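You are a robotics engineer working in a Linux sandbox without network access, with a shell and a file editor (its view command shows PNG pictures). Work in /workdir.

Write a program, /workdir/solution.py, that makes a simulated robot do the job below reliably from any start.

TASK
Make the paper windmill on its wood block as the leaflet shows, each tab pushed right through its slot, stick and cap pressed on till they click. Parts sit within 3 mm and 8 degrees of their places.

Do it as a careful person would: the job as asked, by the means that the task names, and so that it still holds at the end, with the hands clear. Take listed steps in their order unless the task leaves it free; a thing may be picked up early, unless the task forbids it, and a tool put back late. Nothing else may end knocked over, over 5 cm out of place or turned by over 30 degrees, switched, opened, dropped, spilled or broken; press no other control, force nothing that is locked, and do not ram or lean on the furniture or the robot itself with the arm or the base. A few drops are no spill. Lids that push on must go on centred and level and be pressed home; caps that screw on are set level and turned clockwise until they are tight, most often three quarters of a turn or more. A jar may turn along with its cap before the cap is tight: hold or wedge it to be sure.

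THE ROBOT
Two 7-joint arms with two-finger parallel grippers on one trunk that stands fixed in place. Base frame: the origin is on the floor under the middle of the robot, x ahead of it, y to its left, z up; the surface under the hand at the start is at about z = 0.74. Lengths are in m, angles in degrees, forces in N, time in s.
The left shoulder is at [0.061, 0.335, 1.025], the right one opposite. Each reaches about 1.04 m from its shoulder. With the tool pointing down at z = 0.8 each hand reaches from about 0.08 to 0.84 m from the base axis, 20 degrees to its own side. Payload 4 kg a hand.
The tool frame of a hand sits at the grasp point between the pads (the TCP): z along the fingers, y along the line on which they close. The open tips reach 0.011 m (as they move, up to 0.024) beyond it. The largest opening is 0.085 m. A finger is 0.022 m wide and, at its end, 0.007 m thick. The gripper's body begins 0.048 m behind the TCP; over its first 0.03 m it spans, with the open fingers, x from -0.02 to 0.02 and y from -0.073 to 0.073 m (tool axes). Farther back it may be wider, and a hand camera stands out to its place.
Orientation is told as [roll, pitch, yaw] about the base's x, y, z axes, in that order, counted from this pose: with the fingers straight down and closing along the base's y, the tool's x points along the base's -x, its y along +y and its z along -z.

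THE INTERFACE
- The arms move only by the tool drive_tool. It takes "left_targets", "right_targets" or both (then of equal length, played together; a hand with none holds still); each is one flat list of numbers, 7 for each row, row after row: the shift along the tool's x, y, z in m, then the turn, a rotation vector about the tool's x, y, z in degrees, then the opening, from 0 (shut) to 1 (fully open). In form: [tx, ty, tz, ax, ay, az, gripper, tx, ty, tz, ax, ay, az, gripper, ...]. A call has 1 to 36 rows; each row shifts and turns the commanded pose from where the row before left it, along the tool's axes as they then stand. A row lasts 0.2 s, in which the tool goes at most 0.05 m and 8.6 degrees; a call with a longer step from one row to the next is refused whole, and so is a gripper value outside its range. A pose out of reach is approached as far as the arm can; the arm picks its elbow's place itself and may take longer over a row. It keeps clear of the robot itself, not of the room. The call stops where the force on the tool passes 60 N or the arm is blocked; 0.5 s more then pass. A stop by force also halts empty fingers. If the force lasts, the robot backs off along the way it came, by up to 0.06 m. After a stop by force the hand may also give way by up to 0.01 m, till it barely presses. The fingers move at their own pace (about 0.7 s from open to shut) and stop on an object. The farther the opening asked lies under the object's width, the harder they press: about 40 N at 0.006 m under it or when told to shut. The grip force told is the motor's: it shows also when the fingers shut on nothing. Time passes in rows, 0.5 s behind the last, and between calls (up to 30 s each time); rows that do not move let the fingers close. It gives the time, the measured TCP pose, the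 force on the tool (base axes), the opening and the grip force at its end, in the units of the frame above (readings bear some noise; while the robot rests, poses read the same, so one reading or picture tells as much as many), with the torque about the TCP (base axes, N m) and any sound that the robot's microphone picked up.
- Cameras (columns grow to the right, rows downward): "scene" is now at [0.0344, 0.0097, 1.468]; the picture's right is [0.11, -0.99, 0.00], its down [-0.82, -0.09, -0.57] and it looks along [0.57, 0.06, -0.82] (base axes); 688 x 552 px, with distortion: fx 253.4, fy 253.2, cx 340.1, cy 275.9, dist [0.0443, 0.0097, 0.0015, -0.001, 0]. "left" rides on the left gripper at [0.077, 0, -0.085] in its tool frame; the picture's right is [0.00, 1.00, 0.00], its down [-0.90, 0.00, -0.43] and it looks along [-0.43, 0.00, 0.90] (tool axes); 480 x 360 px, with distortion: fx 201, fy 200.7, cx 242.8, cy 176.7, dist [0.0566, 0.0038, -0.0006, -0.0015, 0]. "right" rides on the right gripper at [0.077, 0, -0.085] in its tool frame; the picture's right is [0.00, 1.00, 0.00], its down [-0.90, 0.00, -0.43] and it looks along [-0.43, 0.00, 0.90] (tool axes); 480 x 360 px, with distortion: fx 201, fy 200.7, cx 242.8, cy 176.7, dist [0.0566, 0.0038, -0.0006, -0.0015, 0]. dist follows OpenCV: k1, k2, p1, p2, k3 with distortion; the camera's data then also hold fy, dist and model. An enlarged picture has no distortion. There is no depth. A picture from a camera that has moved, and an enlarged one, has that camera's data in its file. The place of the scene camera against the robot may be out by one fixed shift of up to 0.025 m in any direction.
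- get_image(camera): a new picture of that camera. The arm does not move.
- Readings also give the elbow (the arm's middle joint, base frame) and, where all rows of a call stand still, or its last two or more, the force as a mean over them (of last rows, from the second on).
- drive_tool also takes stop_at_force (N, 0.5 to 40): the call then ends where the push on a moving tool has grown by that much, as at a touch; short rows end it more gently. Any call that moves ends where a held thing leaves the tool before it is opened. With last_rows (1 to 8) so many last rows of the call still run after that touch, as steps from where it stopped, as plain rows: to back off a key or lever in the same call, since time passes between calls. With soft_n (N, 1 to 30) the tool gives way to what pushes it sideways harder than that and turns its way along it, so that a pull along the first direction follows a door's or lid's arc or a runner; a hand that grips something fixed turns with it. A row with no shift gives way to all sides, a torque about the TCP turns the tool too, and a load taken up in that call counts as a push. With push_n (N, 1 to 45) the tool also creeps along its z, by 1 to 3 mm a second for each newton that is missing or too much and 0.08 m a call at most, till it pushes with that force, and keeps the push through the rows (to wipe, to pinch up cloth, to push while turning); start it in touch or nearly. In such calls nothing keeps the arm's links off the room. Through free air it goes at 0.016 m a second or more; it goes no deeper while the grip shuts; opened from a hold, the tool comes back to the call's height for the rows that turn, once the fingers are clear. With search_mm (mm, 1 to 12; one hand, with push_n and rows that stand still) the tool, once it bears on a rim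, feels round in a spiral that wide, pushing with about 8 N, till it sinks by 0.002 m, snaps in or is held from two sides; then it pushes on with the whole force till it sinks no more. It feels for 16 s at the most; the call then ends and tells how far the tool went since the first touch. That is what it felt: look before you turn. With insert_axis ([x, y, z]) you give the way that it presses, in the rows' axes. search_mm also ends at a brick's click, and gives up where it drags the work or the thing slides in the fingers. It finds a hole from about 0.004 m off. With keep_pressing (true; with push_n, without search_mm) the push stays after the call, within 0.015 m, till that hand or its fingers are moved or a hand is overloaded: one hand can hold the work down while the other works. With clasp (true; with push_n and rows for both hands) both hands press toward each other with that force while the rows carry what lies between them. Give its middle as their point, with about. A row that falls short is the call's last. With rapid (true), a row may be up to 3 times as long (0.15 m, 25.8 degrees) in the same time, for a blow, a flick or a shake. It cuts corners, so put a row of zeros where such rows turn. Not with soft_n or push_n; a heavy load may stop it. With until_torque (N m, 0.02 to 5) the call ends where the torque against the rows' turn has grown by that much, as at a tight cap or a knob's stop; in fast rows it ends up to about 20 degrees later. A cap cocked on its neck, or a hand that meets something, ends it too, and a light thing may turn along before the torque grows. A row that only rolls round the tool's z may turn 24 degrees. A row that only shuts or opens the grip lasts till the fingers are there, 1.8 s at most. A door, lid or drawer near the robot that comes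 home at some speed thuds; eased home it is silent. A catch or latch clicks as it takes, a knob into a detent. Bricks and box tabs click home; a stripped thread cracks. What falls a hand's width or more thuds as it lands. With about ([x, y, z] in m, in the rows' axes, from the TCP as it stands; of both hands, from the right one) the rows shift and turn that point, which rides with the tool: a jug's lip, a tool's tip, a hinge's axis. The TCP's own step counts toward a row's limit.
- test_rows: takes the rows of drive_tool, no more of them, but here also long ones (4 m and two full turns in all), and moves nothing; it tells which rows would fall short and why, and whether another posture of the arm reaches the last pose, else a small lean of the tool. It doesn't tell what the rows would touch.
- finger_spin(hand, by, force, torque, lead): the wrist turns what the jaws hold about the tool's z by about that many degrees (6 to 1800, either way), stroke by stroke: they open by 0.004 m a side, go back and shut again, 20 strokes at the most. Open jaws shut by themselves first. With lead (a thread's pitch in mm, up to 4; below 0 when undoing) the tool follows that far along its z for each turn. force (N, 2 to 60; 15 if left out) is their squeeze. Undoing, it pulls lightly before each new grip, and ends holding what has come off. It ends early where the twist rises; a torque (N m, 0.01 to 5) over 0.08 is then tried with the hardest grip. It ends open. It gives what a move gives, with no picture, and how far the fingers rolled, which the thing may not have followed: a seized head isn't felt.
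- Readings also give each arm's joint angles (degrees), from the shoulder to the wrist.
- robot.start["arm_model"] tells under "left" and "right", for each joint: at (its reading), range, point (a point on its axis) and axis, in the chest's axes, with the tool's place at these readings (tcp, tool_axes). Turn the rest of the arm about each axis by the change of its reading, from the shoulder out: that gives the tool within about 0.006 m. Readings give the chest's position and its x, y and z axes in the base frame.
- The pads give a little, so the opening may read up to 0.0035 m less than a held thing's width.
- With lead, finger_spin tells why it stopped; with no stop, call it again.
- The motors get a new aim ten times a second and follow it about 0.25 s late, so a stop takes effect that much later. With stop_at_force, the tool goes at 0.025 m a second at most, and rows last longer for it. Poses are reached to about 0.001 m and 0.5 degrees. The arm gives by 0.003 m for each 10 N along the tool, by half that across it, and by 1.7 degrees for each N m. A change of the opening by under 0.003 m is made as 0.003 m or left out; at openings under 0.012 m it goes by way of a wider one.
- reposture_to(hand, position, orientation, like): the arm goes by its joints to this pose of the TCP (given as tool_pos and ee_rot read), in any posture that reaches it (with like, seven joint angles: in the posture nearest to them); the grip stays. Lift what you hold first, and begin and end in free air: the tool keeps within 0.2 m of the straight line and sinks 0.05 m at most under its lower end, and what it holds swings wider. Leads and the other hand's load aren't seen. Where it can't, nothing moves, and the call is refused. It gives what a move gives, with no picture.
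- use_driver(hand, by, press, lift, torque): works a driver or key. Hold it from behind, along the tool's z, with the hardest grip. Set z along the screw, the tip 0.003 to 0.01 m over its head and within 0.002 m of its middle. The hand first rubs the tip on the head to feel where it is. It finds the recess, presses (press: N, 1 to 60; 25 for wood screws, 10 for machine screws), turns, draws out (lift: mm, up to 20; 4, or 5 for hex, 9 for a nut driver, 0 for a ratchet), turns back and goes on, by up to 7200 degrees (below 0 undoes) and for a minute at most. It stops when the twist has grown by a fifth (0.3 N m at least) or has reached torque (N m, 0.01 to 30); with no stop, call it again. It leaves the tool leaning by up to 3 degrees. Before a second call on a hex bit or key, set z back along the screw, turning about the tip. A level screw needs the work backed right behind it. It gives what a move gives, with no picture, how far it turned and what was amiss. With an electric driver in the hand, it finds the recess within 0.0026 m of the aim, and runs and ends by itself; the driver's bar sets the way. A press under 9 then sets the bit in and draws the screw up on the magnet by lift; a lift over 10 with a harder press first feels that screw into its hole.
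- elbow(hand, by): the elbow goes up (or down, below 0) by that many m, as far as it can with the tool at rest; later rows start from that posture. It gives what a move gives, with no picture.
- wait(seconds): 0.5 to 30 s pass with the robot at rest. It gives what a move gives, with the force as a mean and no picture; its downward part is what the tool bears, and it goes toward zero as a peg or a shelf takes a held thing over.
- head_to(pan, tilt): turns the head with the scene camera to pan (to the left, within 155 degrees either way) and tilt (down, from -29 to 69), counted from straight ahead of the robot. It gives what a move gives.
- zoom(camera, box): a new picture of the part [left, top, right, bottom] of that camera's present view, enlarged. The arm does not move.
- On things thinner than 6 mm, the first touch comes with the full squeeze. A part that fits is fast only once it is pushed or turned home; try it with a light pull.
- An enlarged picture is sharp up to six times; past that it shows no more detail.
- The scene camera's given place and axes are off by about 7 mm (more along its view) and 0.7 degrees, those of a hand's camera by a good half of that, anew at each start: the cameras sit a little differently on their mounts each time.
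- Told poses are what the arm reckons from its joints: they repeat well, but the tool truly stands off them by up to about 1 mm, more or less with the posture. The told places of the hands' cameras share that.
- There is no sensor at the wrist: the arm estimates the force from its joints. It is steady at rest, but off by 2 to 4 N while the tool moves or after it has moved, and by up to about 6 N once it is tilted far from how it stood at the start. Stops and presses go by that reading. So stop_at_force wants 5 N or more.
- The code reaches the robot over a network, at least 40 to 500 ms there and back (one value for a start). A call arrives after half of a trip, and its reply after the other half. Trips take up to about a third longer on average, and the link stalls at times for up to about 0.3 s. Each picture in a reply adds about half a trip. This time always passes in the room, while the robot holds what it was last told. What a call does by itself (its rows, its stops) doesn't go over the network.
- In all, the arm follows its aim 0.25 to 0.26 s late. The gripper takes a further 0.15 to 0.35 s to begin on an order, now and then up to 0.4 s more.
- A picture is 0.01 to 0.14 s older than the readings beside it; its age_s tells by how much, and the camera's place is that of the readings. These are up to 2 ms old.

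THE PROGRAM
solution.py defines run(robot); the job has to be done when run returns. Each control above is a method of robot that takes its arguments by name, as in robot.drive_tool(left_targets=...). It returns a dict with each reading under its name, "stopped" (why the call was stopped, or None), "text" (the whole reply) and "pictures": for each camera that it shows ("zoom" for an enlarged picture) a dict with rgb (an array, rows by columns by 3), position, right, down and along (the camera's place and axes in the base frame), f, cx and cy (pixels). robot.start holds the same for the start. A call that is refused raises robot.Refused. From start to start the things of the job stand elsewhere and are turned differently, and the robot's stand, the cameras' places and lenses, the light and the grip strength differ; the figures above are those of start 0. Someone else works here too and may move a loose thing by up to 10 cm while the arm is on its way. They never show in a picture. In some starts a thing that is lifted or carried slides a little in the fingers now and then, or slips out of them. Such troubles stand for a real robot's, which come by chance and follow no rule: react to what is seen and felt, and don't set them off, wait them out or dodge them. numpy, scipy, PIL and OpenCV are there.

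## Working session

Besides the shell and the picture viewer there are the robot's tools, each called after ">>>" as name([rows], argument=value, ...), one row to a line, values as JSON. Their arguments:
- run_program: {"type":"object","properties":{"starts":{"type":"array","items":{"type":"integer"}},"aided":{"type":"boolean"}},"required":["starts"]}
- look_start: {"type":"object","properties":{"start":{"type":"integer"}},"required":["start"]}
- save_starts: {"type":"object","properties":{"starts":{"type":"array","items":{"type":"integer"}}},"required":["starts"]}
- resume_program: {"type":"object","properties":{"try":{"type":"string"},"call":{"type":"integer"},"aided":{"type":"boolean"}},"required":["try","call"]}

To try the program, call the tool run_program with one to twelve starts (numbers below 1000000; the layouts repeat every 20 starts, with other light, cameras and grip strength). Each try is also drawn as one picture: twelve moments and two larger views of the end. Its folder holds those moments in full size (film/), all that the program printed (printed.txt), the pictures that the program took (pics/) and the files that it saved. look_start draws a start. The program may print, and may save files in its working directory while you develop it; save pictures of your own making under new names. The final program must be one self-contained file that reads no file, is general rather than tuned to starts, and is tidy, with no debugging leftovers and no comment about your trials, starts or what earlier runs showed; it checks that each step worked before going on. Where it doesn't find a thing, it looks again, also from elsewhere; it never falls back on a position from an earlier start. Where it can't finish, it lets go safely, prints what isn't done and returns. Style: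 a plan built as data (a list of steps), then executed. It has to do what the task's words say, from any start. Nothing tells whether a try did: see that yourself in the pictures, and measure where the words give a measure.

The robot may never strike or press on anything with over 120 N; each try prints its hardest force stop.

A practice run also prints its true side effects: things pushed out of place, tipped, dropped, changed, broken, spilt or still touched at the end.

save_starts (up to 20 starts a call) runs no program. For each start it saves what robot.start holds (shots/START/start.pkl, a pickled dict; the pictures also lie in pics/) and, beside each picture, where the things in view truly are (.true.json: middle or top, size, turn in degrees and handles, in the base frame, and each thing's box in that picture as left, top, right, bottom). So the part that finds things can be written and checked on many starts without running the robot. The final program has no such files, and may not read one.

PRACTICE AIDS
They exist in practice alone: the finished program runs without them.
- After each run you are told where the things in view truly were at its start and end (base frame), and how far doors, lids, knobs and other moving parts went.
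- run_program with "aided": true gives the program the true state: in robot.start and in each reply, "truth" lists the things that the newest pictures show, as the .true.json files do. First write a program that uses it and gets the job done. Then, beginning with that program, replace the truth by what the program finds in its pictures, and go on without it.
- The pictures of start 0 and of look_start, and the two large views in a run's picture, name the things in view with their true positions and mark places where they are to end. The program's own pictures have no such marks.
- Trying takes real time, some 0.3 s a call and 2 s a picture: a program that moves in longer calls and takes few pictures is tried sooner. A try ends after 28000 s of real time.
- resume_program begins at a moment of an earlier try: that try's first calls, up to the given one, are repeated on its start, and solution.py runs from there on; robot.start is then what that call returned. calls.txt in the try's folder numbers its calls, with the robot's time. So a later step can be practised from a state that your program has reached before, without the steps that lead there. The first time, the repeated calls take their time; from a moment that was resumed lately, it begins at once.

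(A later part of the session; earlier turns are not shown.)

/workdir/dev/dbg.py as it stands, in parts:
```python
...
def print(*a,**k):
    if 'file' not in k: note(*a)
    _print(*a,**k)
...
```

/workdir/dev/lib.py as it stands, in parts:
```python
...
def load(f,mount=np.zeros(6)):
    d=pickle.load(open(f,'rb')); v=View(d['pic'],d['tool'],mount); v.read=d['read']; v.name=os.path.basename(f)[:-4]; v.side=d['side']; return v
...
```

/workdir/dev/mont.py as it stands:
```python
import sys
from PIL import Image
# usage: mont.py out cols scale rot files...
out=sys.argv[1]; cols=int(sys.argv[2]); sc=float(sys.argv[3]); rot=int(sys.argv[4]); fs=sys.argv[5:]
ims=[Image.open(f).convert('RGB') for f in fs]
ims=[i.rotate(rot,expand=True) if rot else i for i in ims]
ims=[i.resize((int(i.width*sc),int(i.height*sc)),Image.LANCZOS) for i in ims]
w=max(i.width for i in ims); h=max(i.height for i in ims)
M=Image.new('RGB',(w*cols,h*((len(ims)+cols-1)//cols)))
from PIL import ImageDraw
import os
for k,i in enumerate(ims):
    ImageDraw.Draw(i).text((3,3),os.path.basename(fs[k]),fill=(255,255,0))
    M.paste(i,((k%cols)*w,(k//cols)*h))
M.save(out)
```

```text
truly, parts that move: windmill card fourth tip turns from 149 (shut) to 0 (open) degrees: -0 at the start, -0.6 to 152.1 on the way, 149.9 at the end; windmill card fourth vane turns from 80 (shut) to 0 (open) degrees: -0 at the start, -0.1 to 97.6 on the way, 79.6 at the end; windmill card third vane turns from 80 (shut) to 0 (open) degrees: -0 at the start, -0.1 to 90.3 on the way, 78.8 at the end; windmill card third tip turns from 149 (shut) to 0 (open) degrees: -0 at the start, -0 to 154.6 on the way, 150.1 at the end; windmill card first tip turns from 149 (shut) to 0 (open) degrees: -0 at the start, -0 to 153.7 on the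 way, 149.4 at the end; windmill card first vane turns from 80 (shut) to 0 (open) degrees: -0 at the start, -0 to 94.6 on the way, 78.9 at the end; windmill card second tip turns from 149 (shut) to 0 (open) degrees: -0 at the start, -0 to 153.5 on the way, 149.3 at the end; windmill card second vane turns from 80 (shut) to 0 (open) degrees: -0 at the start, -0 to 87.5 on the way, 79.1 at the end
FINISHED

start 26: the program ran to its end; ended at 687 s after 372 calls; force stops 0; side effects: none; picture: runs/031_start26/film.png
truly, at the start (base frame, m): hub bead middle [0.5, 0.129, 0.757], turned -145.0 degrees; hub bead middle [0.546, 0.309, 0.757], turned 146.0 degrees; windmill card middle [0.525, 0.015, 0.776], turned -45.0 degrees; pinned stick middle [0.527, 0.18, 0.781], turned 0.0 degrees; pin cap middle [0.624, 0.265, 0.76], turned 149.0 degrees; windmill card fourth tip middle [0.471, -0.071, 0.776], turned to -0.0 degrees (shut 149.0, open 0.0); windmill card fourth vane middle [0.511, -0.057, 0.776], turned to -0.0 degrees (shut 80.0, open 0.0); windmill card second vane middle [0.539, 0.087, 0.776], turned to -0.0 degrees (shut 80.0, open 0.0); windmill card second tip middle [0.579, 0.101, 0.776], turned to -0.0 degrees (shut 149.0, open 0.0); windmill card third tip middle [0.439, 0.069, 0.776], turned to -0.0 degrees (shut 149.0, open 0.0); windmill card third vane middle [0.453, 0.029, 0.776], turned to -0.0 degrees (shut 80.0, open 0.0); paper windmill board middle [0.525, -0.105, 0.765], turned -90.0 degrees; windmill card first tip middle [0.611, -0.039, 0.776], turned to -0.0 degrees (shut 149.0, open 0.0); windmill card first vane middle [0.597, 0.001, 0.776], turned to -0.0 degrees (shut 80.0, open 0.0); bamboo handle middle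 [0.525, -0.398, 0.791], turned -90.0 degrees
truly, at the end (base frame, m): hub bead middle [0.526, -0.225, 0.813], turned -68.0 degrees; windmill card middle [0.526, -0.224, 0.806], turned -44.0 degrees; pinned stick middle [0.526, -0.287, 0.809], turned -90.0 degrees; pin cap middle [0.526, -0.225, 0.829], turned 39.0 degrees; windmill card second vane middle [0.529, -0.163, 0.823], turned to 81.7 degrees (shut 80.0, open 0.0); windmill card second tip middle [0.535, -0.182, 0.827], turned to 147.3 degrees (shut 149.0, open 0.0); windmill card third tip middle [0.483, -0.215, 0.826], turned to 149.9 degrees (shut 149.0, open 0.0); windmill card third vane middle [0.464, -0.221, 0.822], turned to 79.1 degrees (shut 80.0, open 0.0); windmill card first tip middle [0.569, -0.234, 0.827], turned to 149.5 degrees (shut 149.0, open 0.0); paper windmill board middle [0.525, -0.105, 0.765], turned -90.0 degrees; windmill card first vane middle [0.588, -0.227, 0.823], turned to 78.7 degrees (shut 80.0, open 0.0); windmill card fourth tip middle [0.516, -0.267, 0.826], turned to 149.9 degrees (shut 149.0, open 0.0); windmill card fourth vane middle [0.523, -0.286, 0.822], turned to 79.6 degrees (shut 80.0, open 0.0); bamboo handle middle [0.525, -0.398, 0.791], turned -90.0 degrees; paper windmill leaflet middle [0.885, -0.114, 0.873], turned -82.0 degrees
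truly, parts that move: windmill card fourth tip turns from 149 (shut) to 0 (open) degrees: -0 at the start, -0.4 to 154.6 on the way, 149.9 at the end; windmill card fourth vane turns from 80 (shut) to 0 (open) degrees: -0 at the start, -0 to 87.7 on the way, 79.6 at the end; windmill card second vane turns from 80 (shut) to 0 (open) degrees: -0 at the start, -0.2 to 91.1 on the way, 81.7 at the end; windmill card second tip turns from 149 (shut) to 0 (open) degrees: -0 at the start, -0 to 150.5 on the way, 147.3 at the end; windmill card third tip turns from 149 (shut) to 0 (open) degrees: -0 at the start, -0 to 154.7 on the way, 149.9 at the end; windmill card third vane turns from 80 (shut) to 0 (open) degrees: -0 at the start, -0.1 to 84.7 on the way, 79.1 at the end; windmill card first tip turns from 149 (shut) to 0 (open) degrees: -0 at the start, -0 to 155.9 on the way, 149.5 at the end; windmill card first vane turns from 80 (shut) to 0 (open) degrees: -0 at the start, -0 to 86.4 on the way, 78.7 at the end
FINISHED

start 27: the program ran to its end; ended at 700 s after 347 calls; force stops 0; side effects: none; picture: runs/031_start27/film.png
truly, at the start (base frame, m): hub bead middle [0.555, 0.21, 0.757], turned 135.0 degrees; hub bead middle [0.298, 0.191, 0.757], turned -135.0 degrees; windmill card middle [0.425, 0.115, 0.776], turned -45.0 degrees; pinned stick middle [0.427, 0.28, 0.781], turned 0.0 degrees; pin cap middle [0.521, 0.399, 0.76], turned -20.0 degrees; windmill card fourth tip middle [0.371, 0.029, 0.776], turned to -0.0 degrees (shut 149.0, open 0.0); windmill card fourth vane middle [0.411, 0.043, 0.776], turned to -0.0 degrees (shut 80.0, open 0.0); paper windmill board middle [0.425, -0.005, 0.765], turned -90.0 degrees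; windmill card third vane middle [0.353, 0.129, 0.776], turned to -0.0 degrees (shut 80.0, open 0.0); windmill card first tip middle [0.511, 0.061, 0.776], turned to -0.0 degrees (shut 149.0, open 0.0); windmill card first vane middle [0.497, 0.101, 0.776], turned to -0.0 degrees (shut 80.0, open 0.0); windmill card third tip middle [0.339, 0.169, 0.776], turned to -0.0 degrees (shut 149.0, open 0.0); windmill card second vane middle [0.439, 0.187, 0.776], turned to -0.0 degrees (shut 80.0, open 0.0); windmill card second tip middle [0.479, 0.202, 0.776], turned to -0.0 degrees (shut 149.0, open 0.0); bamboo handle middle [0.425, -0.298, 0.791], turned -90.0 degrees; paper windmill leaflet middle [0.739, -0.017, 0.873], turned -97.0 degrees
truly, at the end (base frame, m): hub bead middle [0.425, -0.125, 0.813], turned -56.0 degrees; windmill card middle [0.425, -0.125, 0.806], turned -47.0 degrees; pinned stick middle [0.425, -0.187, 0.809], turned -90.0 degrees; pin cap middle [0.425, -0.125, 0.829], turned 125.0 degrees; windmill card second vane middle [0.431, -0.063, 0.822], turned to 79.3 degrees (shut 80.0, open 0.0); windmill card second tip middle [0.437, -0.082, 0.826], turned to 149.2 degrees (shut 149.0, open 0.0); windmill card third tip middle [0.382, -0.112, 0.827], turned to 149.8 degrees (shut 149.0, open 0.0); windmill card third vane middle [0.363, -0.118, 0.823], turned to 79.3 degrees (shut 80.0, open 0.0); paper windmill board middle [0.425, -0.005, 0.765], turned -90.0 degrees; windmill card first tip middle [0.467, -0.137, 0.827], turned to 149.4 degrees (shut 149.0, open 0.0); windmill card fourth tip middle [0.413, -0.167, 0.827], turned to 149.9 degrees (shut 149.0, open 0.0); windmill card first vane middle [0.487, -0.131, 0.822], turned to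 78.9 degrees (shut 80.0, open 0.0); windmill card fourth vane middle [0.418, -0.186, 0.823], turned to 79.6 degrees (shut 80.0, open 0.0); bamboo handle middle [0.425, -0.298, 0.791], turned -90.0 degrees; paper windmill leaflet middle [0.739, -0.017, 0.873], turned -97.0 degrees
truly, parts that move: windmill card fourth tip turns from 149 (shut) to 0 (open) degrees: -0 at the start, -1.1 to 152.5 on the way, 149.9 at the end; windmill card fourth vane turns from 80 (shut) to 0 (open) degrees: -0 at the start, -0 to 93.8 on the way, 79.6 at the end; windmill card third vane turns from 80 (shut) to 0 (open) degrees: -0 at the start, -0.3 to 89.8 on the way, 79.3 at the end; windmill card first tip turns from 149 (shut) to 0 (open) degrees: -0 at the start, -0 to 154.7 on the way, 149.4 at the end; windmill card first vane turns from 80 (shut) to 0 (open) degrees: -0 at the start, -0 to 90.1 on the way, 78.9 at the end; windmill card third tip turns from 149 (shut) to 0 (open) degrees: -0 at the start, -0 to 154.5 on the way, 149.8 at the end; windmill card second vane turns from 80 (shut) to 0 (open) degrees: -0 at the start, -0 to 89.8 on the way, 79.3 at the end; windmill card second tip turns from 149 (shut) to 0 (open) degrees: -0 at the start, -0 to 153.8 on the way, 149.2 at the end
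FINISHED

start 28: the program ran to its end; ended at 168 s after 96 calls; force stops 0; side effects: none; picture: runs/031_start28/film.png
truly, at the start (base frame, m): hub bead middle [0.427, 0.401, 0.757], turned -6.0 degrees; hub bead middle [0.408, 0.307, 0.757], turned -61.0 degrees; windmill card middle [0.525, 0.115, 0.776], turned -45.0 degrees; pinned stick middle [0.527, 0.28, 0.781], turned 0.0 degrees; pin cap middle [0.677, 0.389, 0.76], turned -134.0 degrees; windmill card fourth tip middle [0.471, 0.029, 0.776], turned to -0.0 degrees (shut 149.0, open 0.0); windmill card fourth vane middle [0.511, 0.043, 0.776], turned to -0.0 degrees (shut 80.0, open 0.0); windmill card third vane middle [0.453, 0.129, 0.776], turned to -0.0 degrees (shut 80.0, open 0.0); paper windmill board middle [0.525, -0.005, 0.765], turned -90.0 degrees; windmill card third tip middle [0.439, 0.169, 0.776], turned to -0.0 degrees (shut 149.0, open 0.0); windmill card first tip middle [0.611, 0.061, 0.776], turned to -0.0 degrees (shut 149.0, open 0.0); windmill card first vane middle [0.597, 0.101, 0.776], turned to -0.0 degrees (shut 80.0, open 0.0); windmill card second vane middle [0.539, 0.187, 0.776], turned to -0.0 degrees (shut 80.0, open 0.0); windmill card second tip middle [0.579, 0.202, 0.776], turned to -0.0 degrees (shut 149.0, open 0.0); bamboo handle middle [0.525, -0.298, 0.791], turned -90.0 degrees
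truly, at the end (base frame, m): hub bead middle [0.525, -0.125, 0.799], turned 168.0 degrees; hub bead middle [0.408, 0.307, 0.757], turned -61.0 degrees; windmill card middle [0.525, -0.125, 0.806], turned -57.0 degrees; pinned stick middle [0.525, -0.186, 0.809], turned -90.0 degrees; pin cap middle [0.677, 0.389, 0.76], turned -134.0 degrees; windmill card first tip middle [0.599, -0.196, 0.806], turned to -0.0 degrees (shut 149.0, open 0.0); windmill card fourth vane middle [0.497, -0.192, 0.806], turned to -0.0 degrees (shut 80.0, open 0.0); bamboo handle middle [0.525, -0.298, 0.791], turned -90.0 degrees; windmill card first vane middle [0.593, -0.153, 0.806], turned to -0.1 degrees (shut 80.0, open 0.0); windmill card fourth tip middle [0.454, -0.198, 0.806], turned to -0.0 degrees (shut 149.0, open 0.0); windmill card third vane middle [0.458, -0.096, 0.806], turned to -0.1 degrees (shut 80.0, open 0.0); windmill card second vane middle [0.554, -0.057, 0.806], turned to -0.0 degrees (shut 80.0, open 0.0); windmill card second tip middle [0.596, -0.051, 0.806], turned to -0.0 degrees (shut 149.0, open 0.0); paper windmill board middle [0.525, -0.005, 0.765], turned -90.0 degrees; windmill card third tip middle [0.452, -0.054, 0.806], turned to -0.0 degrees (shut 149.0, open 0.0); paper windmill leaflet middle [0.861, -0.032, 0.873], turned -92.0 degrees
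truly, parts that move: windmill card fourth tip turns from 149 (shut) to 0 (open) degrees: -0 at the start, -0 to -0 on the way, -0 at the end; windmill card fourth vane turns from 80 (shut) to 0 (open) degrees: -0 at the start, -0 to -0 on the way, -0 at the end; windmill card third vane turns from 80 (shut) to 0 (open) degrees: -0 at the start, -0.1 to -0 on the way, -0.1 at the end; windmill card third tip turns from 149 (shut) to 0 (open) degrees: -0 at the start, -0 to -0 on the way, -0 at the end; windmill card first tip turns from 149 (shut) to 0 (open) degrees: -0 at the start, -0 to -0 on the way, -0 at the end; windmill card first vane turns from 80 (shut) to 0 (open) degrees: -0 at the start, -0.1 to -0 on the way, -0.1 at the end; windmill card second vane turns from 80 (shut) to 0 (open) degrees: -0 at the start, -0 to -0 on the way, -0 at the end; windmill card second tip turns from 149 (shut) to 0 (open) degrees: -0 at the start, -0 to -0 on the way, -0 at the end
Trying to put the first bead on the pin: the fingers missed the bead.
Trying to put the card on the pin: the card did not go on the pin.
Trying to put the card on the pin: the card was not found.
Trying to put the card on the pin: the card was not found.
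Trying to put the card on the pin: the card was not found.
NOT DONE put the card on the pin

start 29: the program ran to its end; ended at 508 s after 283 calls; force stops 0; side effects: pw wheel is still touched; picture: runs/031_start29/film.png
truly, at the start (base frame, m): hub bead middle [0.388, 0.231, 0.757], turned 89.0 degrees; hub bead middle [0.608, 0.297, 0.757], turned -152.0 degrees; windmill card middle [0.475, 0.015, 0.776], turned -45.0 degrees; pinned stick middle [0.477, 0.18, 0.781], turned 0.0 degrees; pin cap middle [0.615, 0.222, 0.76], turned 46.0 degrees; windmill card fourth tip middle [0.421, -0.071, 0.776], turned to -0.0 degrees (shut 149.0, open 0.0); windmill card fourth vane middle [0.461, -0.057, 0.776], turned to -0.0 degrees (shut 80.0, open 0.0); windmill card first tip middle [0.561, -0.039, 0.776], turned to -0.0 degrees (shut 149.0, open 0.0); paper windmill board middle [0.475, -0.105, 0.765], turned -90.0 degrees; windmill card third vane middle [0.403, 0.029, 0.776], turned to -0.0 degrees (shut 80.0, open 0.0); windmill card first vane middle [0.547, 0.001, 0.776], turned to -0.0 degrees (shut 80.0, open 0.0); windmill card second tip middle [0.529, 0.101, 0.776], turned to -0.0 degrees (shut 149.0, open 0.0); windmill card third tip middle [0.389, 0.069, 0.776], turned to -0.0 degrees (shut 149.0, open 0.0); windmill card second vane middle [0.489, 0.087, 0.776], turned to -0.0 degrees (shut 80.0, open 0.0); bamboo handle middle [0.475, -0.398, 0.791], turned -90.0 degrees
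truly, at the end (base frame, m): hub bead middle [0.388, 0.231, 0.757], turned 89.0 degrees; hub bead middle [0.475, -0.228, 0.799], turned -54.0 degrees; windmill card middle [0.474, -0.228, 0.806], turned 111.0 degrees; pinned stick middle [0.475, -0.29, 0.81], turned -90.0 degrees; pin cap middle [0.615, 0.222, 0.76], turned 46.0 degrees; windmill card fourth tip middle [0.502, -0.191, 0.824], turned to 150.3 degrees (shut 149.0, open 0.0); windmill card first tip middle [0.439, -0.199, 0.824], turned to 150.1 degrees (shut 149.0, open 0.0); windmill card third tip middle [0.508, -0.252, 0.829], turned to 148.7 degrees (shut 149.0, open 0.0); windmill card second tip middle [0.446, -0.261, 0.828], turned to 149.9 degrees (shut 149.0, open 0.0); windmill card fourth vane middle [0.504, -0.172, 0.818], turned to 77.5 degrees (shut 80.0, open 0.0); windmill card first vane middle [0.419, -0.197, 0.819], turned to 78.9 degrees (shut 80.0, open 0.0); windmill card third vane middle [0.528, -0.255, 0.825], turned to 81.5 degrees (shut 80.0, open 0.0); windmill card second vane middle [0.444, -0.281, 0.826], turned to 79.5 degrees (shut 80.0, open 0.0); paper windmill board middle [0.475, -0.105, 0.765], turned -90.0 degrees; bamboo handle middle [0.475, -0.402, 0.794], turned -90.0 degrees; paper windmill leaflet middle [0.828, -0.212, 0.873], turned -108.0 degrees
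truly, parts that move: windmill card fourth tip turns from 149 (shut) to 0 (open) degrees: -0 at the start, -0.5 to 156.1 on the way, 150.3 at the end; windmill card fourth vane turns from 80 (shut) to 0 (open) degrees: -0 at the start, -0.1 to 85.9 on the way, 77.5 at the end; windmill card first tip turns from 149 (shut) to 0 (open) degrees: -0 at the start, -0 to 154.5 on the way, 150.1 at the end; windmill card third vane turns from 80 (shut) to 0 (open) degrees: -0 at the start, -0.1 to 86.9 on the way, 81.5 at the end; windmill card first vane turns from 80 (shut) to 0 (open) degrees: -0 at the start, -0.1 to 86.1 on the way, 78.9 at the end; windmill card second tip turns from 149 (shut) to 0 (open) degrees: -0 at the start, -0 to 155.1 on the way, 149.9 at the end; windmill card third tip turns from 149 (shut) to 0 (open) degrees: -0 at the start, -0 to 155.1 on the way, 148.7 at the end; windmill card second vane turns from 80 (shut) to 0 (open) degrees: -0 at the start, -0.1 to 84.7 on the way, 79.5 at the end
Trying to press tab 2 home once more: the card on the pin was not found.
Trying to press tab 4 home once more: the card on the pin was not found.
Trying to press tab 4 home once more: the card on the pin was not found.
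Trying to press tab 4 home once more: the card on the pin was not found.
Trying to press tab 4 home once more: the card on the pin was not found.
NOT DONE press tab 4 home once more

start 30: the program ran to its end; ended at 699 s after 354 calls; force stops 0; side effects: none; picture: runs/031_start30/film.png
truly, at the start (base frame, m): hub bead middle [0.468, 0.257, 0.757], turned -121.0 degrees; hub bead middle [0.547, 0.285, 0.757], turned -8.0 degrees; windmill card middle [0.425, 0.015, 0.776], turned -45.0 degrees; pinned stick middle [0.427, 0.18, 0.781], turned 0.0 degrees; pin cap middle [0.559, 0.233, 0.76], turned 105.0 degrees; windmill card fourth vane middle [0.411, -0.057, 0.776], turned to -0.0 degrees (shut 80.0, open 0.0); windmill card first tip middle [0.511, -0.039, 0.776], turned to -0.0 degrees (shut 149.0, open 0.0); windmill card first vane middle [0.497, 0.001, 0.776], turned to -0.0 degrees (shut 80.0, open 0.0); windmill card fourth tip middle [0.371, -0.071, 0.776], turned to -0.0 degrees (shut 149.0, open 0.0); windmill card third vane middle [0.353, 0.029, 0.776], turned to -0.0 degrees (shut 80.0, open 0.0); paper windmill board middle [0.425, -0.105, 0.765], turned -90.0 degrees; windmill card second vane middle [0.439, 0.087, 0.776], turned to -0.0 degrees (shut 80.0, open 0.0); windmill card second tip middle [0.479, 0.102, 0.776], turned to -0.0 degrees (shut 149.0, open 0.0); windmill card third tip middle [0.339, 0.069, 0.776], turned to -0.0 degrees (shut 149.0, open 0.0)
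truly, at the end (base frame, m): hub bead middle [0.425, -0.225, 0.813], turned 77.0 degrees; windmill card middle [0.425, -0.224, 0.806], turned -44.0 degrees; pinned stick middle [0.425, -0.287, 0.809], turned -90.0 degrees; pin cap middle [0.425, -0.225, 0.829], turned -20.0 degrees; windmill card second vane middle [0.429, -0.162, 0.823], turned to 79.2 degrees (shut 80.0, open 0.0); windmill card second tip middle [0.435, -0.181, 0.827], turned to 149.4 degrees (shut 149.0, open 0.0); windmill card third tip middle [0.383, -0.214, 0.826], turned to 148.4 degrees (shut 149.0, open 0.0); windmill card third vane middle [0.363, -0.221, 0.822], turned to 81.1 degrees (shut 80.0, open 0.0); windmill card first tip middle [0.468, -0.234, 0.827], turned to 148.4 degrees (shut 149.0, open 0.0); paper windmill board middle [0.425, -0.105, 0.765], turned -90.0 degrees; windmill card first vane middle [0.487, -0.227, 0.823], turned to 80.1 degrees (shut 80.0, open 0.0); windmill card fourth tip middle [0.415, -0.267, 0.826], turned to 150.1 degrees (shut 149.0, open 0.0); windmill card fourth vane middle [0.421, -0.286, 0.822], turned to 79.3 degrees (shut 80.0, open 0.0); bamboo handle middle [0.425, -0.398, 0.791], turned -90.0 degrees; paper windmill leaflet middle [0.807, -0.18, 0.873], turned -80.0 degrees
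truly, parts that move: windmill card fourth vane turns from 80 (shut) to 0 (open) degrees: -0 at the start, -0 to 87.6 on the way, 79.3 at the end; windmill card first tip turns from 149 (shut) to 0 (open) degrees: -0 at the start, -0 to 152.9 on the way, 148.4 at the end; windmill card first vane turns from 80 (shut) to 0 (open) degrees: -0 at the start, -0.1 to 93.9 on the way, 80.1 at the end; windmill card fourth tip turns from 149 (shut) to 0 (open) degrees: -0 at the start, -0.4 to 154 on the way, 150.1 at the end; windmill card third vane turns from 80 (shut) to 0 (open) degrees: -0 at the start, -0.1 to 98.5 on the way, 81.1 at the end; windmill card second vane turns from 80 (shut) to 0 (open) degrees: -0 at the start, -0.1 to 94.2 on the way, 79.2 at the end; windmill card second tip turns from 149 (shut) to 0 (open) degrees: -0 at the start, -0 to 154.9 on the way, 149.4 at the end; windmill card third tip turns from 149 (shut) to 0 (open) degrees: -0 at the start, -0 to 152.6 on the way, 148.4 at the end
FINISHED

start 31: the program ran to its end; ended at 807 s after 357 calls; force stops 0; side effects: none; picture: runs/031_start31/film.png
truly, at the start (base frame, m): hub bead middle [0.544, 0.408, 0.757], turned 30.0 degrees; hub bead middle [0.434, 0.366, 0.757], turned -60.0 degrees; windmill card middle [0.575, 0.165, 0.776], turned -45.0 degrees; pinned stick middle [0.577, 0.33, 0.781], turned 0.0 degrees; pin cap middle [0.669, 0.388, 0.76], turned -56.0 degrees; windmill card fourth tip middle [0.521, 0.079, 0.776], turned to -0.0 degrees (shut 149.0, open 0.0); windmill card fourth vane middle [0.561, 0.093, 0.776], turned to -0.0 degrees (shut 80.0, open 0.0); windmill card third vane middle [0.503, 0.179, 0.776], turned to -0.0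 degrees (shut 80.0, open 0.0); paper windmill board middle [0.575, 0.045, 0.765], turned -90.0 degrees; windmill card third tip middle [0.489, 0.219, 0.776], turned to -0.0 degrees (shut 149.0, open 0.0); windmill card first tip middle [0.661, 0.111, 0.776], turned to -0.0 degrees (shut 149.0, open 0.0); bamboo handle middle [0.575, -0.248, 0.791], turned -90.0 degrees; windmill card first vane middle [0.647, 0.151, 0.776], turned to -0.0 degrees (shut 80.0, open 0.0); windmill card second vane middle [0.589, 0.237, 0.776], turned to -0.0 degrees (shut 80.0, open 0.0)
truly, at the end (base frame, m): hub bead middle [0.574, -0.074, 0.813], turned 77.0 degrees; windmill card middle [0.574, -0.074, 0.806], turned -45.0 degrees; pinned stick middle [0.575, -0.136, 0.811], turned -89.0 degrees; pin cap middle [0.574, -0.074, 0.829], turned -121.0 degrees; windmill card second vane middle [0.577, -0.012, 0.822], turned to 82.8 degrees (shut 80.0, open 0.0); windmill card second tip middle [0.583, -0.032, 0.826], turned to 146.9 degrees (shut 149.0, open 0.0); windmill card third tip middle [0.53, -0.062, 0.826], turned to 150.1 degrees (shut 149.0, open 0.0); windmill card third vane middle [0.511, -0.069, 0.822], turned to 78.9 degrees (shut 80.0, open 0.0); windmill card first tip middle [0.616, -0.084, 0.828], turned to 148.8 degrees (shut 149.0, open 0.0); paper windmill board middle [0.575, 0.045, 0.765], turned -90.0 degrees; windmill card first vane middle [0.636, -0.078, 0.823], turned to 79.3 degrees (shut 80.0, open 0.0); windmill card fourth tip middle [0.563, -0.116, 0.827], turned to 150.0 degrees (shut 149.0, open 0.0); windmill card fourth vane middle [0.569, -0.135, 0.824], turned to 79.3 degrees (shut 80.0, open 0.0); bamboo handle middle [0.575, -0.248, 0.795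], turned -90.0 degrees; paper windmill leaflet middle [0.942, 0.025, 0.873], turned -81.0 degrees
truly, parts that move: windmill card fourth tip turns from 149 (shut) to 0 (open) degrees: -0 at the start, -0 to 154.9 on the way, 150 at the end; windmill card fourth vane turns from 80 (shut) to 0 (open) degrees: -0 at the start, -0 to 86.3 on the way, 79.3 at the end; windmill card third vane turns from 80 (shut) to 0 (open) degrees: -0 at the start, -0.2 to 91.2 on the way, 78.9 at the end; windmill card third tip turns from 149 (shut) to 0 (open) degrees: -0 at the start, -0 to 153.5 on the way, 150.1 at the end; windmill card first tip turns from 149 (shut) to 0 (open) degrees: -0 at the start, -0 to 155.2 on the way, 148.8 at the end; windmill card first vane turns from 80 (shut) to 0 (open) degrees: -0 at the start, -0.1 to 87.3 on the way, 79.3 at the end; windmill card second vane turns from 80 (shut) to 0 (open) degrees: -0 at the start, -0.1 to 91.5 on the way, 82.8 at the end; windmill card second tip turns from 149 (shut) to 0 (open) degrees: -0 at the start, -0 to 146.9 on the way, 146.9 at the end
FINISHED
```

```bash
cd /workdir
cat > /tmp/t5.py <<'EOF'
exec(open('/workdir/dev/lib.py').read())
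last=None
for f in sorted(glob.glob(f'runs/{sys.argv[1]}/v/*.pkl')):
    v=load(f); d={t['name']:t for t in v.read.get('truth',[])}
    o=[(n[-6:],[round(1000*x) for x in d[n]['centre']],d[n]['tilt']) for n in ('bamboo handle','pinned stick','windmill card') if n in d]
    k=[x for x in o if x[0]=='handle']
    if k and k!=last: print(v.name,v.read['t'],*o); last=k
EOF
for s in 25 31 29 20; do echo == $s; python3 /tmp/t5.py 031_start$s | head -24; done
```

```text
== 25
002_s0 3.3 ('handle', [575, -348, 791], 0) (' stick', [577, 230, 781], 0) ('l card', [575, 65, 776], 0)
107_s7 195.7 ('handle', [575, -349, 791], 0) (' stick', [576, -237, 809], 0) ('l card', [577, -176, 805], 2)
127_s8 241.3 ('handle', [575, -348, 791], 0) (' stick', [575, -237, 809], 1) ('l card', [575, -176, 806], 2)
137_s8 263.2 ('handle', [575, -349, 791], 0) (' stick', [575, -237, 809], 0) ('l card', [575, -176, 805], 1)
157_s9 307.9 ('handle', [575, -348, 791], 1) (' stick', [574, -237, 809], 1) ('l card', [573, -174, 806], 2)
166_s9 327.9 ('handle', [575, -349, 791], 0) (' stick', [575, -237, 809], 0) ('l card', [574, -176, 805], 2)
191_s10 383.3 ('handle', [575, -348, 791], 0) (' stick', [575, -237, 809], 0) ('l card', [575, -175, 806], 1)
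201_s10 406.6 ('handle', [575, -349, 791], 0) (' stick', [576, -238, 809], 0) ('l card', [575, -175, 806], 0)
220_s11 450.0 ('handle', [575, -348, 791], 0) (' stick', [575, -237, 809], 0) ('l card', [575, -175, 806], 1)
247_s12 505.6 ('handle', [575, -349, 791], 0) (' stick', [576, -238, 809], 0) ('l card', [575, -175, 806], 0)
256_s13 519.7 ('handle', [575, -348, 791], 0) (' stick', [575, -237, 809], 0) ('l card', [575, -175, 806], 1)
266_s13 541.3 ('handle', [575, -349, 791], 0) (' stick', [576, -238, 809], 0) ('l card', [575, -175, 806], 0)
275_s14 555.4 ('handle', [575, -348, 791], 0) (' stick', [575, -237, 809], 0) ('l card', [575, -175, 806], 1)
284_s14 576.8 ('handle', [575, -349, 791], 0) (' stick', [576, -238, 809], 0) ('l card', [575, -175, 806], 0)
293_s15 590.8 ('handle', [575, -348, 791], 0) (' stick', [575, -237, 809], 0) ('l card', [575, -175, 806], 1)
341_s17 692.5 ('handle', [575, -349, 791], 0) (' stick', [575, -238, 809], 0) ('l card', [574, -176, 806], 1)
360_s18 726.4 ('handle', [575, -348, 791], 0) (' stick', [575, -237, 809], 0) ('l card', [574, -175, 806], 1)
368_s20 737.2 ('handle', [575, -348, 795], 1) (' stick', [575, -236, 811], 1) ('l card', [574, -175, 806], 2)
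== 31
002_s0 3.4 ('handle', [575, -248, 791], 0) (' stick', [577, 330, 781], 0) ('l card', [575, 165, 776], 0)
154_s8 348.5 ('handle', [575, -247, 791], 0) (' stick', [575, -136, 809], 0) ('l card', [576, -74, 805], 1)
157_s9 353.7 ('handle', [575, -247, 791], 1) (' stick', [575, -136, 809], 1) ('l card', [574, -73, 806], 0)
163_s9 371.3 ('handle', [575, -248, 791], 0) (' stick', [574, -137, 809], 0) ('l card', [574, -74, 805], 1)
166_s9 376.3 ('handle', [575, -248, 791], 1) (' stick', [575, -137, 809], 1) ('l card', [576, -75, 805], 1)
184_s9 422.0 ('handle', [575, -248, 791], 0) (' stick', [575, -137, 809], 0) ('l card', [576, -76, 805], 1)
190_s9 433.6 ('handle', [575, -248, 791], 1) (' stick', [576, -137, 809], 1) ('l card', [576, -76, 805], 1)
193_s10 438.5 ('handle', [575, -248, 791], 0) (' stick', [575, -137, 809], 0) ('l card', [574, -75, 805], 1)
233_s11 540.6 ('handle', [575, -248, 791], 1) (' stick', [575, -137, 809], 1) ('l card', [576, -75, 805], 1)
239_s11 552.4 ('handle', [575, -248, 791], 0) (' stick', [576, -137, 809], 1) ('l card', [576, -75, 805], 0)
251_s12 579.7 ('handle', [575, -248, 791], 1) (' stick', [575, -137, 809], 1) ('l card', [576, -75, 805], 0)
260_s13 596.2 ('handle', [575, -248, 791], 0) (' stick', [575, -137, 809], 0) ('l card', [574, -74, 805], 1)
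276_s13 632.4 ('handle', [575, -248, 791], 1) (' stick', [576, -137, 809], 1) ('l card', [576, -75, 805], 0)
279_s14 637.3 ('handle', [575, -248, 791], 0) (' stick', [575, -136, 809], 0) ('l card', [575, -74, 806], 1)
298_s15 678.4 ('handle', [575, -248, 791], 1) (' stick', [574, -137, 809], 1) ('l card', [574, -75, 806], 1)
304_s15 693.3 ('handle', [575, -248, 791], 0) (' stick', [574, -137, 809], 0) ('l card', [574, -75, 806], 1)
355_s20 799.0 ('handle', [575, -248, 795], 1) (' stick', [575, -136, 811], 1) ('l card', [574, -74, 806], 1)
== 29
002_s0 3.3 ('handle', [475, -398, 791], 0) (' stick', [477, 180, 781], 0) ('l card', [475, 15, 776], 0)
058_s4 96.5 ('handle', [474, -398, 795], 1) (' stick', [476, -286, 811], 1) ('l card', [475, 15, 776], 0)
098_s7 159.2 ('handle', [474, -399, 795], 1) (' stick', [476, -288, 811], 1) ('l card', [477, -226, 806], 2)
104_s7 173.1 ('handle', [474, -400, 795], 1) (' stick', [476, -289, 811], 1) ('l card', [477, -227, 806], 2)
107_s7 176.7 ('handle', [474, -401, 795], 2) (' stick', [476, -289, 810], 1) ('l card', [478, -228, 805], 2)
128_s8 219.1 ('handle', [474, -400, 795], 2) (' stick', [475, -288, 811], 1) ('l card', [476, -226, 806], 3)
134_s8 233.8 ('handle', [474, -399, 795], 1) (' stick', [475, -287, 811], 1) ('l card', [474, -225, 806], 3)
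138_s8 238.4 ('handle', [475, -401, 795], 2) (' stick', [475, -290, 810], 1) ('l card', [475, -229, 805], 3)
156_s8 276.8 ('handle', [475, -403, 795], 2) (' stick', [475, -292, 811], 2) ('l card', [475, -230, 806], 3)
160_s9 281.5 ('handle', [475, -400, 794], 1) (' stick', [474, -289, 810], 1) ('l card', [473, -226, 806], 3)
166_s9 296.7 ('handle', [475, -399, 794], 1) (' stick', [475, -288, 810], 1) ('l card', [474, -226, 806], 3)
169_s9 300.3 ('handle', [475, -401, 794], 1) (' stick', [475, -290, 810], 1) ('l card', [475, -229, 805], 2)
186_s9 337.9 ('handle', [475, -403, 794], 1) (' stick', [475, -292, 810], 1) ('l card', [476, -229, 805], 3)
190_s10 342.6 ('handle', [475, -401, 794], 1) (' stick', [474, -289, 810], 1) ('l card', [474, -227, 806], 4)
196_s10 358.6 ('handle', [475, -400, 794], 1) (' stick', [475, -288, 810], 1) ('l card', [473, -226, 806], 3)
200_s10 363.3 ('handle', [475, -401, 794], 1) (' stick', [475, -290, 811], 1) ('l card', [475, -229, 806], 1)
219_s10 405.0 ('handle', [475, -405, 794], 1) (' stick', [475, -293, 810], 1) ('l card', [475, -231, 805], 4)
222_s11 408.7 ('handle', [475, -402, 794], 1) (' stick', [475, -291, 810], 1) ('l card', [474, -228, 806], 4)
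228_s11 423.9 ('handle', [475, -401, 794], 1) (' stick', [475, -289, 811], 1) ('l card', [473, -227, 806], 2)
232_s11 428.4 ('handle', [475, -402, 794], 1) (' stick', [475, -291, 811], 1) ('l card', [475, -230, 806], 1)
238_s11 437.7 ('handle', [475, -403, 794], 1) (' stick', [475, -292, 810], 1) ('l card', [476, -231, 806], 3)
241_s12 441.3 ('handle', [475, -401, 794], 1) (' stick', [475, -290, 810], 1) ('l card', [475, -228, 806], 4)
248_s12 456.6 ('handle', [475, -400, 794], 1) (' stick', [475, -288, 811], 1) ('l card', [474, -226, 806], 1)
252_s12 461.3 ('handle', [475, -402, 794], 1) (' stick', [476, -290, 811], 1) ('l card', [475, -229, 806], 1)
== 20
002_s0 3.3 ('handle', [525, -248, 791], 0) (' stick', [527, 330, 781], 0) ('l card', [525, 165, 776], 0)
105_s7 167.8 ('handle', [525, -249, 791], 0) (' stick', [526, -137, 809], 0) ('l card', [526, -76, 805], 3)
162_s7 270.7 ('handle', [525, -249, 791], 1) (' stick', [526, -138, 809], 1) ('l card', [526, -76, 805], 2)
166_s7 275.4 ('handle', [525, -249, 791], 0) (' stick', [526, -138, 809], 1) ('l card', [526, -76, 805], 2)
```

```bash
cd /workdir && for s in 22 23 24 25 26 27 30 31; do echo == $s; awk '/saved s18/{f=1} f' runs/031_start$s/notes.txt | grep -v "wheel\|take" | cut -c1-120 | head -9; done
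```

```text
== 22
#335 == saved s18 t 611.0
#338 press 5 [ 1.26 -0.59  0.86] [ 0.3  1.6 10.6] 6
#339 press 7 [ 1.78 -0.64  0.51] [-0.6  3.3 21.8] 6
#340 press 8.5 [ 2.33 -1.08  0.08] [-1.9  5.  34.8] 6
#341 press 10 [ 2.63 -1.26 -0.14] [-0.1  8.5 46.1] 6
#342 Trying to press the cap on: the cap did not click.
#346 press 5 [ 1.71 -0.08  0.46] [-0.9  0.9 10.6] 6
#347 press 7 [ 1.72 -0.28 -0.02] [ 0.7  1.9 22.3] 6
#348 press 8.5 [ 2.36 -0.62  0.11] [ 0.9  4.9 32. ] 6
== 23
#340 == saved s18 t 636.9
#343 press 5 [ 1.05 -0.19  0.28] [ 0.8 -0.7  6. ] 6
#344 press 7 [ 1.62 -0.43 -0.15] [-0.1  1.7 16.5] 6
#345 press 8.5 [ 2.01 -0.6  -0.47] [-1.1  3.7 27.3] 6
#346 press 10 [ 2.03 -0.68 -0.62] [-0.3  4.2 38.5] 6
#347 Trying to press the cap on: the cap did not click.
#351 press 5 [ 1.01 -0.3   0.3 ] [ 0.8 -1.6  5.5] 6
#352 press 7 [ 1.69 -0.67 -0.02] [-0.8  1.  15.7] 6
#353 press 8.5 [ 1.71 -0.82 -0.45] [-1.3  2.5 28.2] 6
== 24
#372 == saved s18 t 686.8
#375 press 5 [ 1.25 -1.3  -0.21] [ 0.2 -0.8  8.9] 5
#376 press 7 [ 1.71 -0.58 -1.69] [-1.4 -0.8 16.1] 6
#377 == saved s19 t 694.1
#379 angles [77.5 78.  78.  80. ]
#379 on pin [(array([ 0.85, -0.15,  0.  ]), np.float64(174.6))]
#380 == saved s20 t 700.7
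#380 FINISHED
== 25
#360 == saved s18 t 726.4
#364 press 5 [ 1.14 -0.95  0.26] [-1.2  0.2  8.6] 5
#365 press 7 [ 1.08 -0.58 -0.84] [ 0.3  1.6 12.9] 6
#366 == saved s19 t 735.9
#368 angles [79.  76.5 77.5 80. ]
#368 on pin [(array([1.22, 0.96, 0.  ]), np.float64(168.36))]
#370 == saved s20 t 744.4
#370 FINISHED
== 26
#363 == saved s18 t 670.5
#366 press 5 [ 0.61 -0.83  0.16] [ 1.9 -0.9  4.7] 5
#367 press 7 [ 1.09 -1.48 -1.23] [ 1.5 -1.  11. ] 6
#368 == saved s19 t 677.8
#370 angles [79.  82.  78.  78.5]
#370 on pin [(array([-0.5 , -0.48,  0.  ]), np.float64(170.6))]
#372 == saved s20 t 686.5
#372 FINISHED
== 27
#339 == saved s18 t 684.5
#342 press 5 [ 0.2  -0.94 -0.24] [-0.8  1.   8. ] 5
#343 press 7 [ 1.15 -1.13 -1.18] [-3.4  2.4 17.6] 6
#344 == saved s19 t 692.8
#346 angles [78.5 78.  78.  79.5]
#346 on pin [(array([0.73, 0.12, 0.  ]), np.float64(168.56))]
#347 == saved s20 t 700.0
#347 FINISHED
== 30
#346 == saved s18 t 683.2
#349 press 5 [ 0.91 -0.45  0.06] [-0.3  0.3  7. ] 5
#350 press 7 [ 1.07 -0.4  -1.34] [-2.   1.9 14. ] 6
#351 == saved s19 t 691.2
#353 angles [80.  79.5 80.5 77.5]
#353 on pin [(array([-0.24, -0.98,  0.  ]), np.float64(171.0))]
#354 == saved s20 t 698.5
#354 FINISHED
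== 31
#348 == saved s18 t 787.4
#351 press 5 [ 1.19 -0.1  -0.34] [0.5 0.7 8.1] 5
#352 press 7 [ 1.41 -0.8  -1.77] [ 1.3  1.4 17.2] 6
#353 == saved s19 t 797.4
#355 angles [80.5 82.5 76.5 78. ]
#355 on pin [(array([-0.46,  0.05,  0.  ]), np.float64(172.32))]
#357 == saved s20 t 806.9
#357 FINISHED
```

```bash
cd /workdir && for s in 22 23 24; do echo == $s; grep heard runs/031_start$s/log.txt | sed -E 's/ J \[.*\] E \[[^]]*\]//' | cut -c1-150; done; grep -n "press\|stick\|pin \|down\|entered" runs/031_start29/notes.txt | head -14 | cut -c1-130;  for s in 22 23; do awk '/saved s17/{f=1} f' runs/031_start$s/notes.txt | head -7 | cut -c1-130; done; python3 dev/mont.py /tmp/m.png 2 1.4 0 runs/004_start4/hs0.png runs/004_start4/hs1.png runs/004_start4/ht0.png runs/004_start4/ht1.png
```

```text
== 22
35 s2 54.8 l 6 [ 476.4 -230.   819. ] [-0.1, 15.7, 90.2] w 0.0 F [-1.5, 5.4, 26.3]  heard: snap
115 s7 194.3 r 2 [ 504.8 -164.5  837. ] [-18.1, -0.1, -160.4] w 0.0165 F [0.4, -1.7, 0.5]  heard: click
144 s8 256.2 r 2 [ 505.1 -164.2  834.8] [-19.7, 0.4, -160.4] w 0.0165 F [2.7, -3.9, 3.2]  heard: click
172 s9 316.5 r 2 [ 503.3 -164.7  836.4] [-20.1, 0.0, -160.6] w 0.0161 F [1.4, -2.0, -1.2]  heard: click
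202 s10 378.8 r 2 [ 504.5 -162.3  837.6] [-17.9, 0.1, -160.6] w 0.0165 F [0.0, -3.3, -0.5]  heard: click
333 s18 609.7 l 1 [ 472.7 -118.9  850.9] [-0.2, 37.0, 99.7] w 0.0209 F [0.5, 1.5, 1.6]  heard: snap
== 23
34 s2 56.7 l 6 [ 525.4 -229.4  818.6] [0.1, 15.2, 90.6] w 0.0 F [-4.6, 4.3, 21.0]  heard: snap
113 s7 204.4 r 2 [ 555.4 -164.7  840. ] [-18.0, -0.1, -161.1] w 0.0148 F [0.8, -2.9, -0.2]  heard: click
144 s8 269.7 r 2 [ 554.2 -160.2  836.4] [-15.9, -0.1, -160.1] w 0.0167 F [0.3, -5.3, 1.6]  heard: click
180 s9 343.0 r 2 [ 552.8 -163.   840.7] [-15.9, 0.1, -160.8] w 0.016 F [1.7, -1.1, 0.5]  heard: click
210 s10 405.9 r 2 [ 555.1 -161.7  840.6] [-15.7, 0.1, -159.5] w 0.0152 F [2.4, -6.6, -1.4]  heard: click
338 s18 635.4 l 1 [ 523.9 -116.5  852.3] [-0.1, 36.9, 100.1] w 0.0207 F [0.4, -2.9, -0.1]  heard: snap
== 24
36 s2 56.7 l 6 [ 425.  -229.4  818.4] [-0.1, 15.1, 89.9] w 0.0 F [-1.8, 2.2, 23.4]  heard: snap
122 s7 212.1 r 2 [ 454.3 -164.2  836.8] [-17.8, 0.0, -161.2] w 0.0168 F [-0.3, -2.5, -2.1]  heard: click
152 s8 272.4 r 2 [ 455.4 -165.   839.7] [-17.7, -0.1, -160.5] w 0.0148 F [0.0, -1.9, -0.6]  heard: click
179 s9 331.0 r 9 [ 454.4 -166.3  835.4] [-21.9, -0.2, -161.2] w 0.0168 F [0.6, -1.4, 0.9]  heard: click
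208 s10 390.0 r 2 [ 454.1 -165.1  836.2] [-19.7, 0.1, -160.7] w 0.0164 F [-0.8, -4.5, -0.1]  heard: click
376 s19 693.1 l 5 [ 423.9 -118.6  862.3] [-0.4, 37.1, 99.7] w 0.0 F [-1.4, -0.8, 16.1]  heard: snap
2:#19 stick [477.54 179.28 765.78] -0.25 lean 20
4:#27 stick down [-0.49  0.18  1.76] [-1.8  1.6  2.5] 0
6:#33 press 5 [ 0.65 -1.82  0.85] [-2.   1.7  6.6] 0
7:#34 press 7 [ 0.85 -1.69  0.38] [-2.1  0.4 12.9] 0
8:#35 press 8.5 [ 0.63 -1.4  -0.69] [-2.6  0.9 20.2] 1
10:#38 pin [ 476.08 -224.53  793.68] [-63.15  -0.17   0.  ]
15:#54 entered -0.63 [ 0.23  0.04 -5.63] [-3.1 -2.2  1.8]
16:#55 down False [ 0.33 -0.16  2.57] [-2.1 -2.7  2.7] 1
17:#58 on pin [(array([ 0.79, -0.38,  0.  ]), np.float64(255.56))]
23:#76 card on pin [-0.28  0.13 -0.17] [ 0.03 -0.02 -0.  ] [-0.05 -0.12 -7.06] [ 1.8 -1.  -1.8]
117:#241 Trying to press tab 2 home once more: the card on the pin was not found.
141:#280 Trying to press tab 4 home once more: the card on the pin was not found.
143:#281 Trying to press tab 4 home once more: the card on the pin was not found.
145:#282 Trying to press tab 4 home once more: the card on the pin was not found.
#316 == saved s17 t 577.7
#326 take [-0.24  0.18 -0.18] 15.6
#329 held [-0.32  0.32  0.  ] 166.32
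#331 entered 0.45 [ 0.06 -0.05 -4.55] [0.6 0.3 1.7]
#332 down False [ 0.79 -0.38  3.28] [1.1 2.2 2.7] 5
#335 on pin [(array([ 0.7, -0.5,  0. ]), np.float64(192.32))]
#335 == saved s18 t 611.0
#323 == saved s17 t 609.6
#331 take [-0.43 -0.03  0.66] 15.6
#334 held [-1.25 -0.97  0.  ] 177.25
#336 entered -0.01 [ 0.11 -0.08 -5.01] [ 1.  -3.6 -0.6]
#337 down False [ 0.21 -0.18  2.59] [ 0.3 -2.8  0.2] 5
#340 on pin [(array([ 0.76, -0.04,  0.  ]), np.float64(190.92000000000002))]
#340 == saved s18 t 636.9
```

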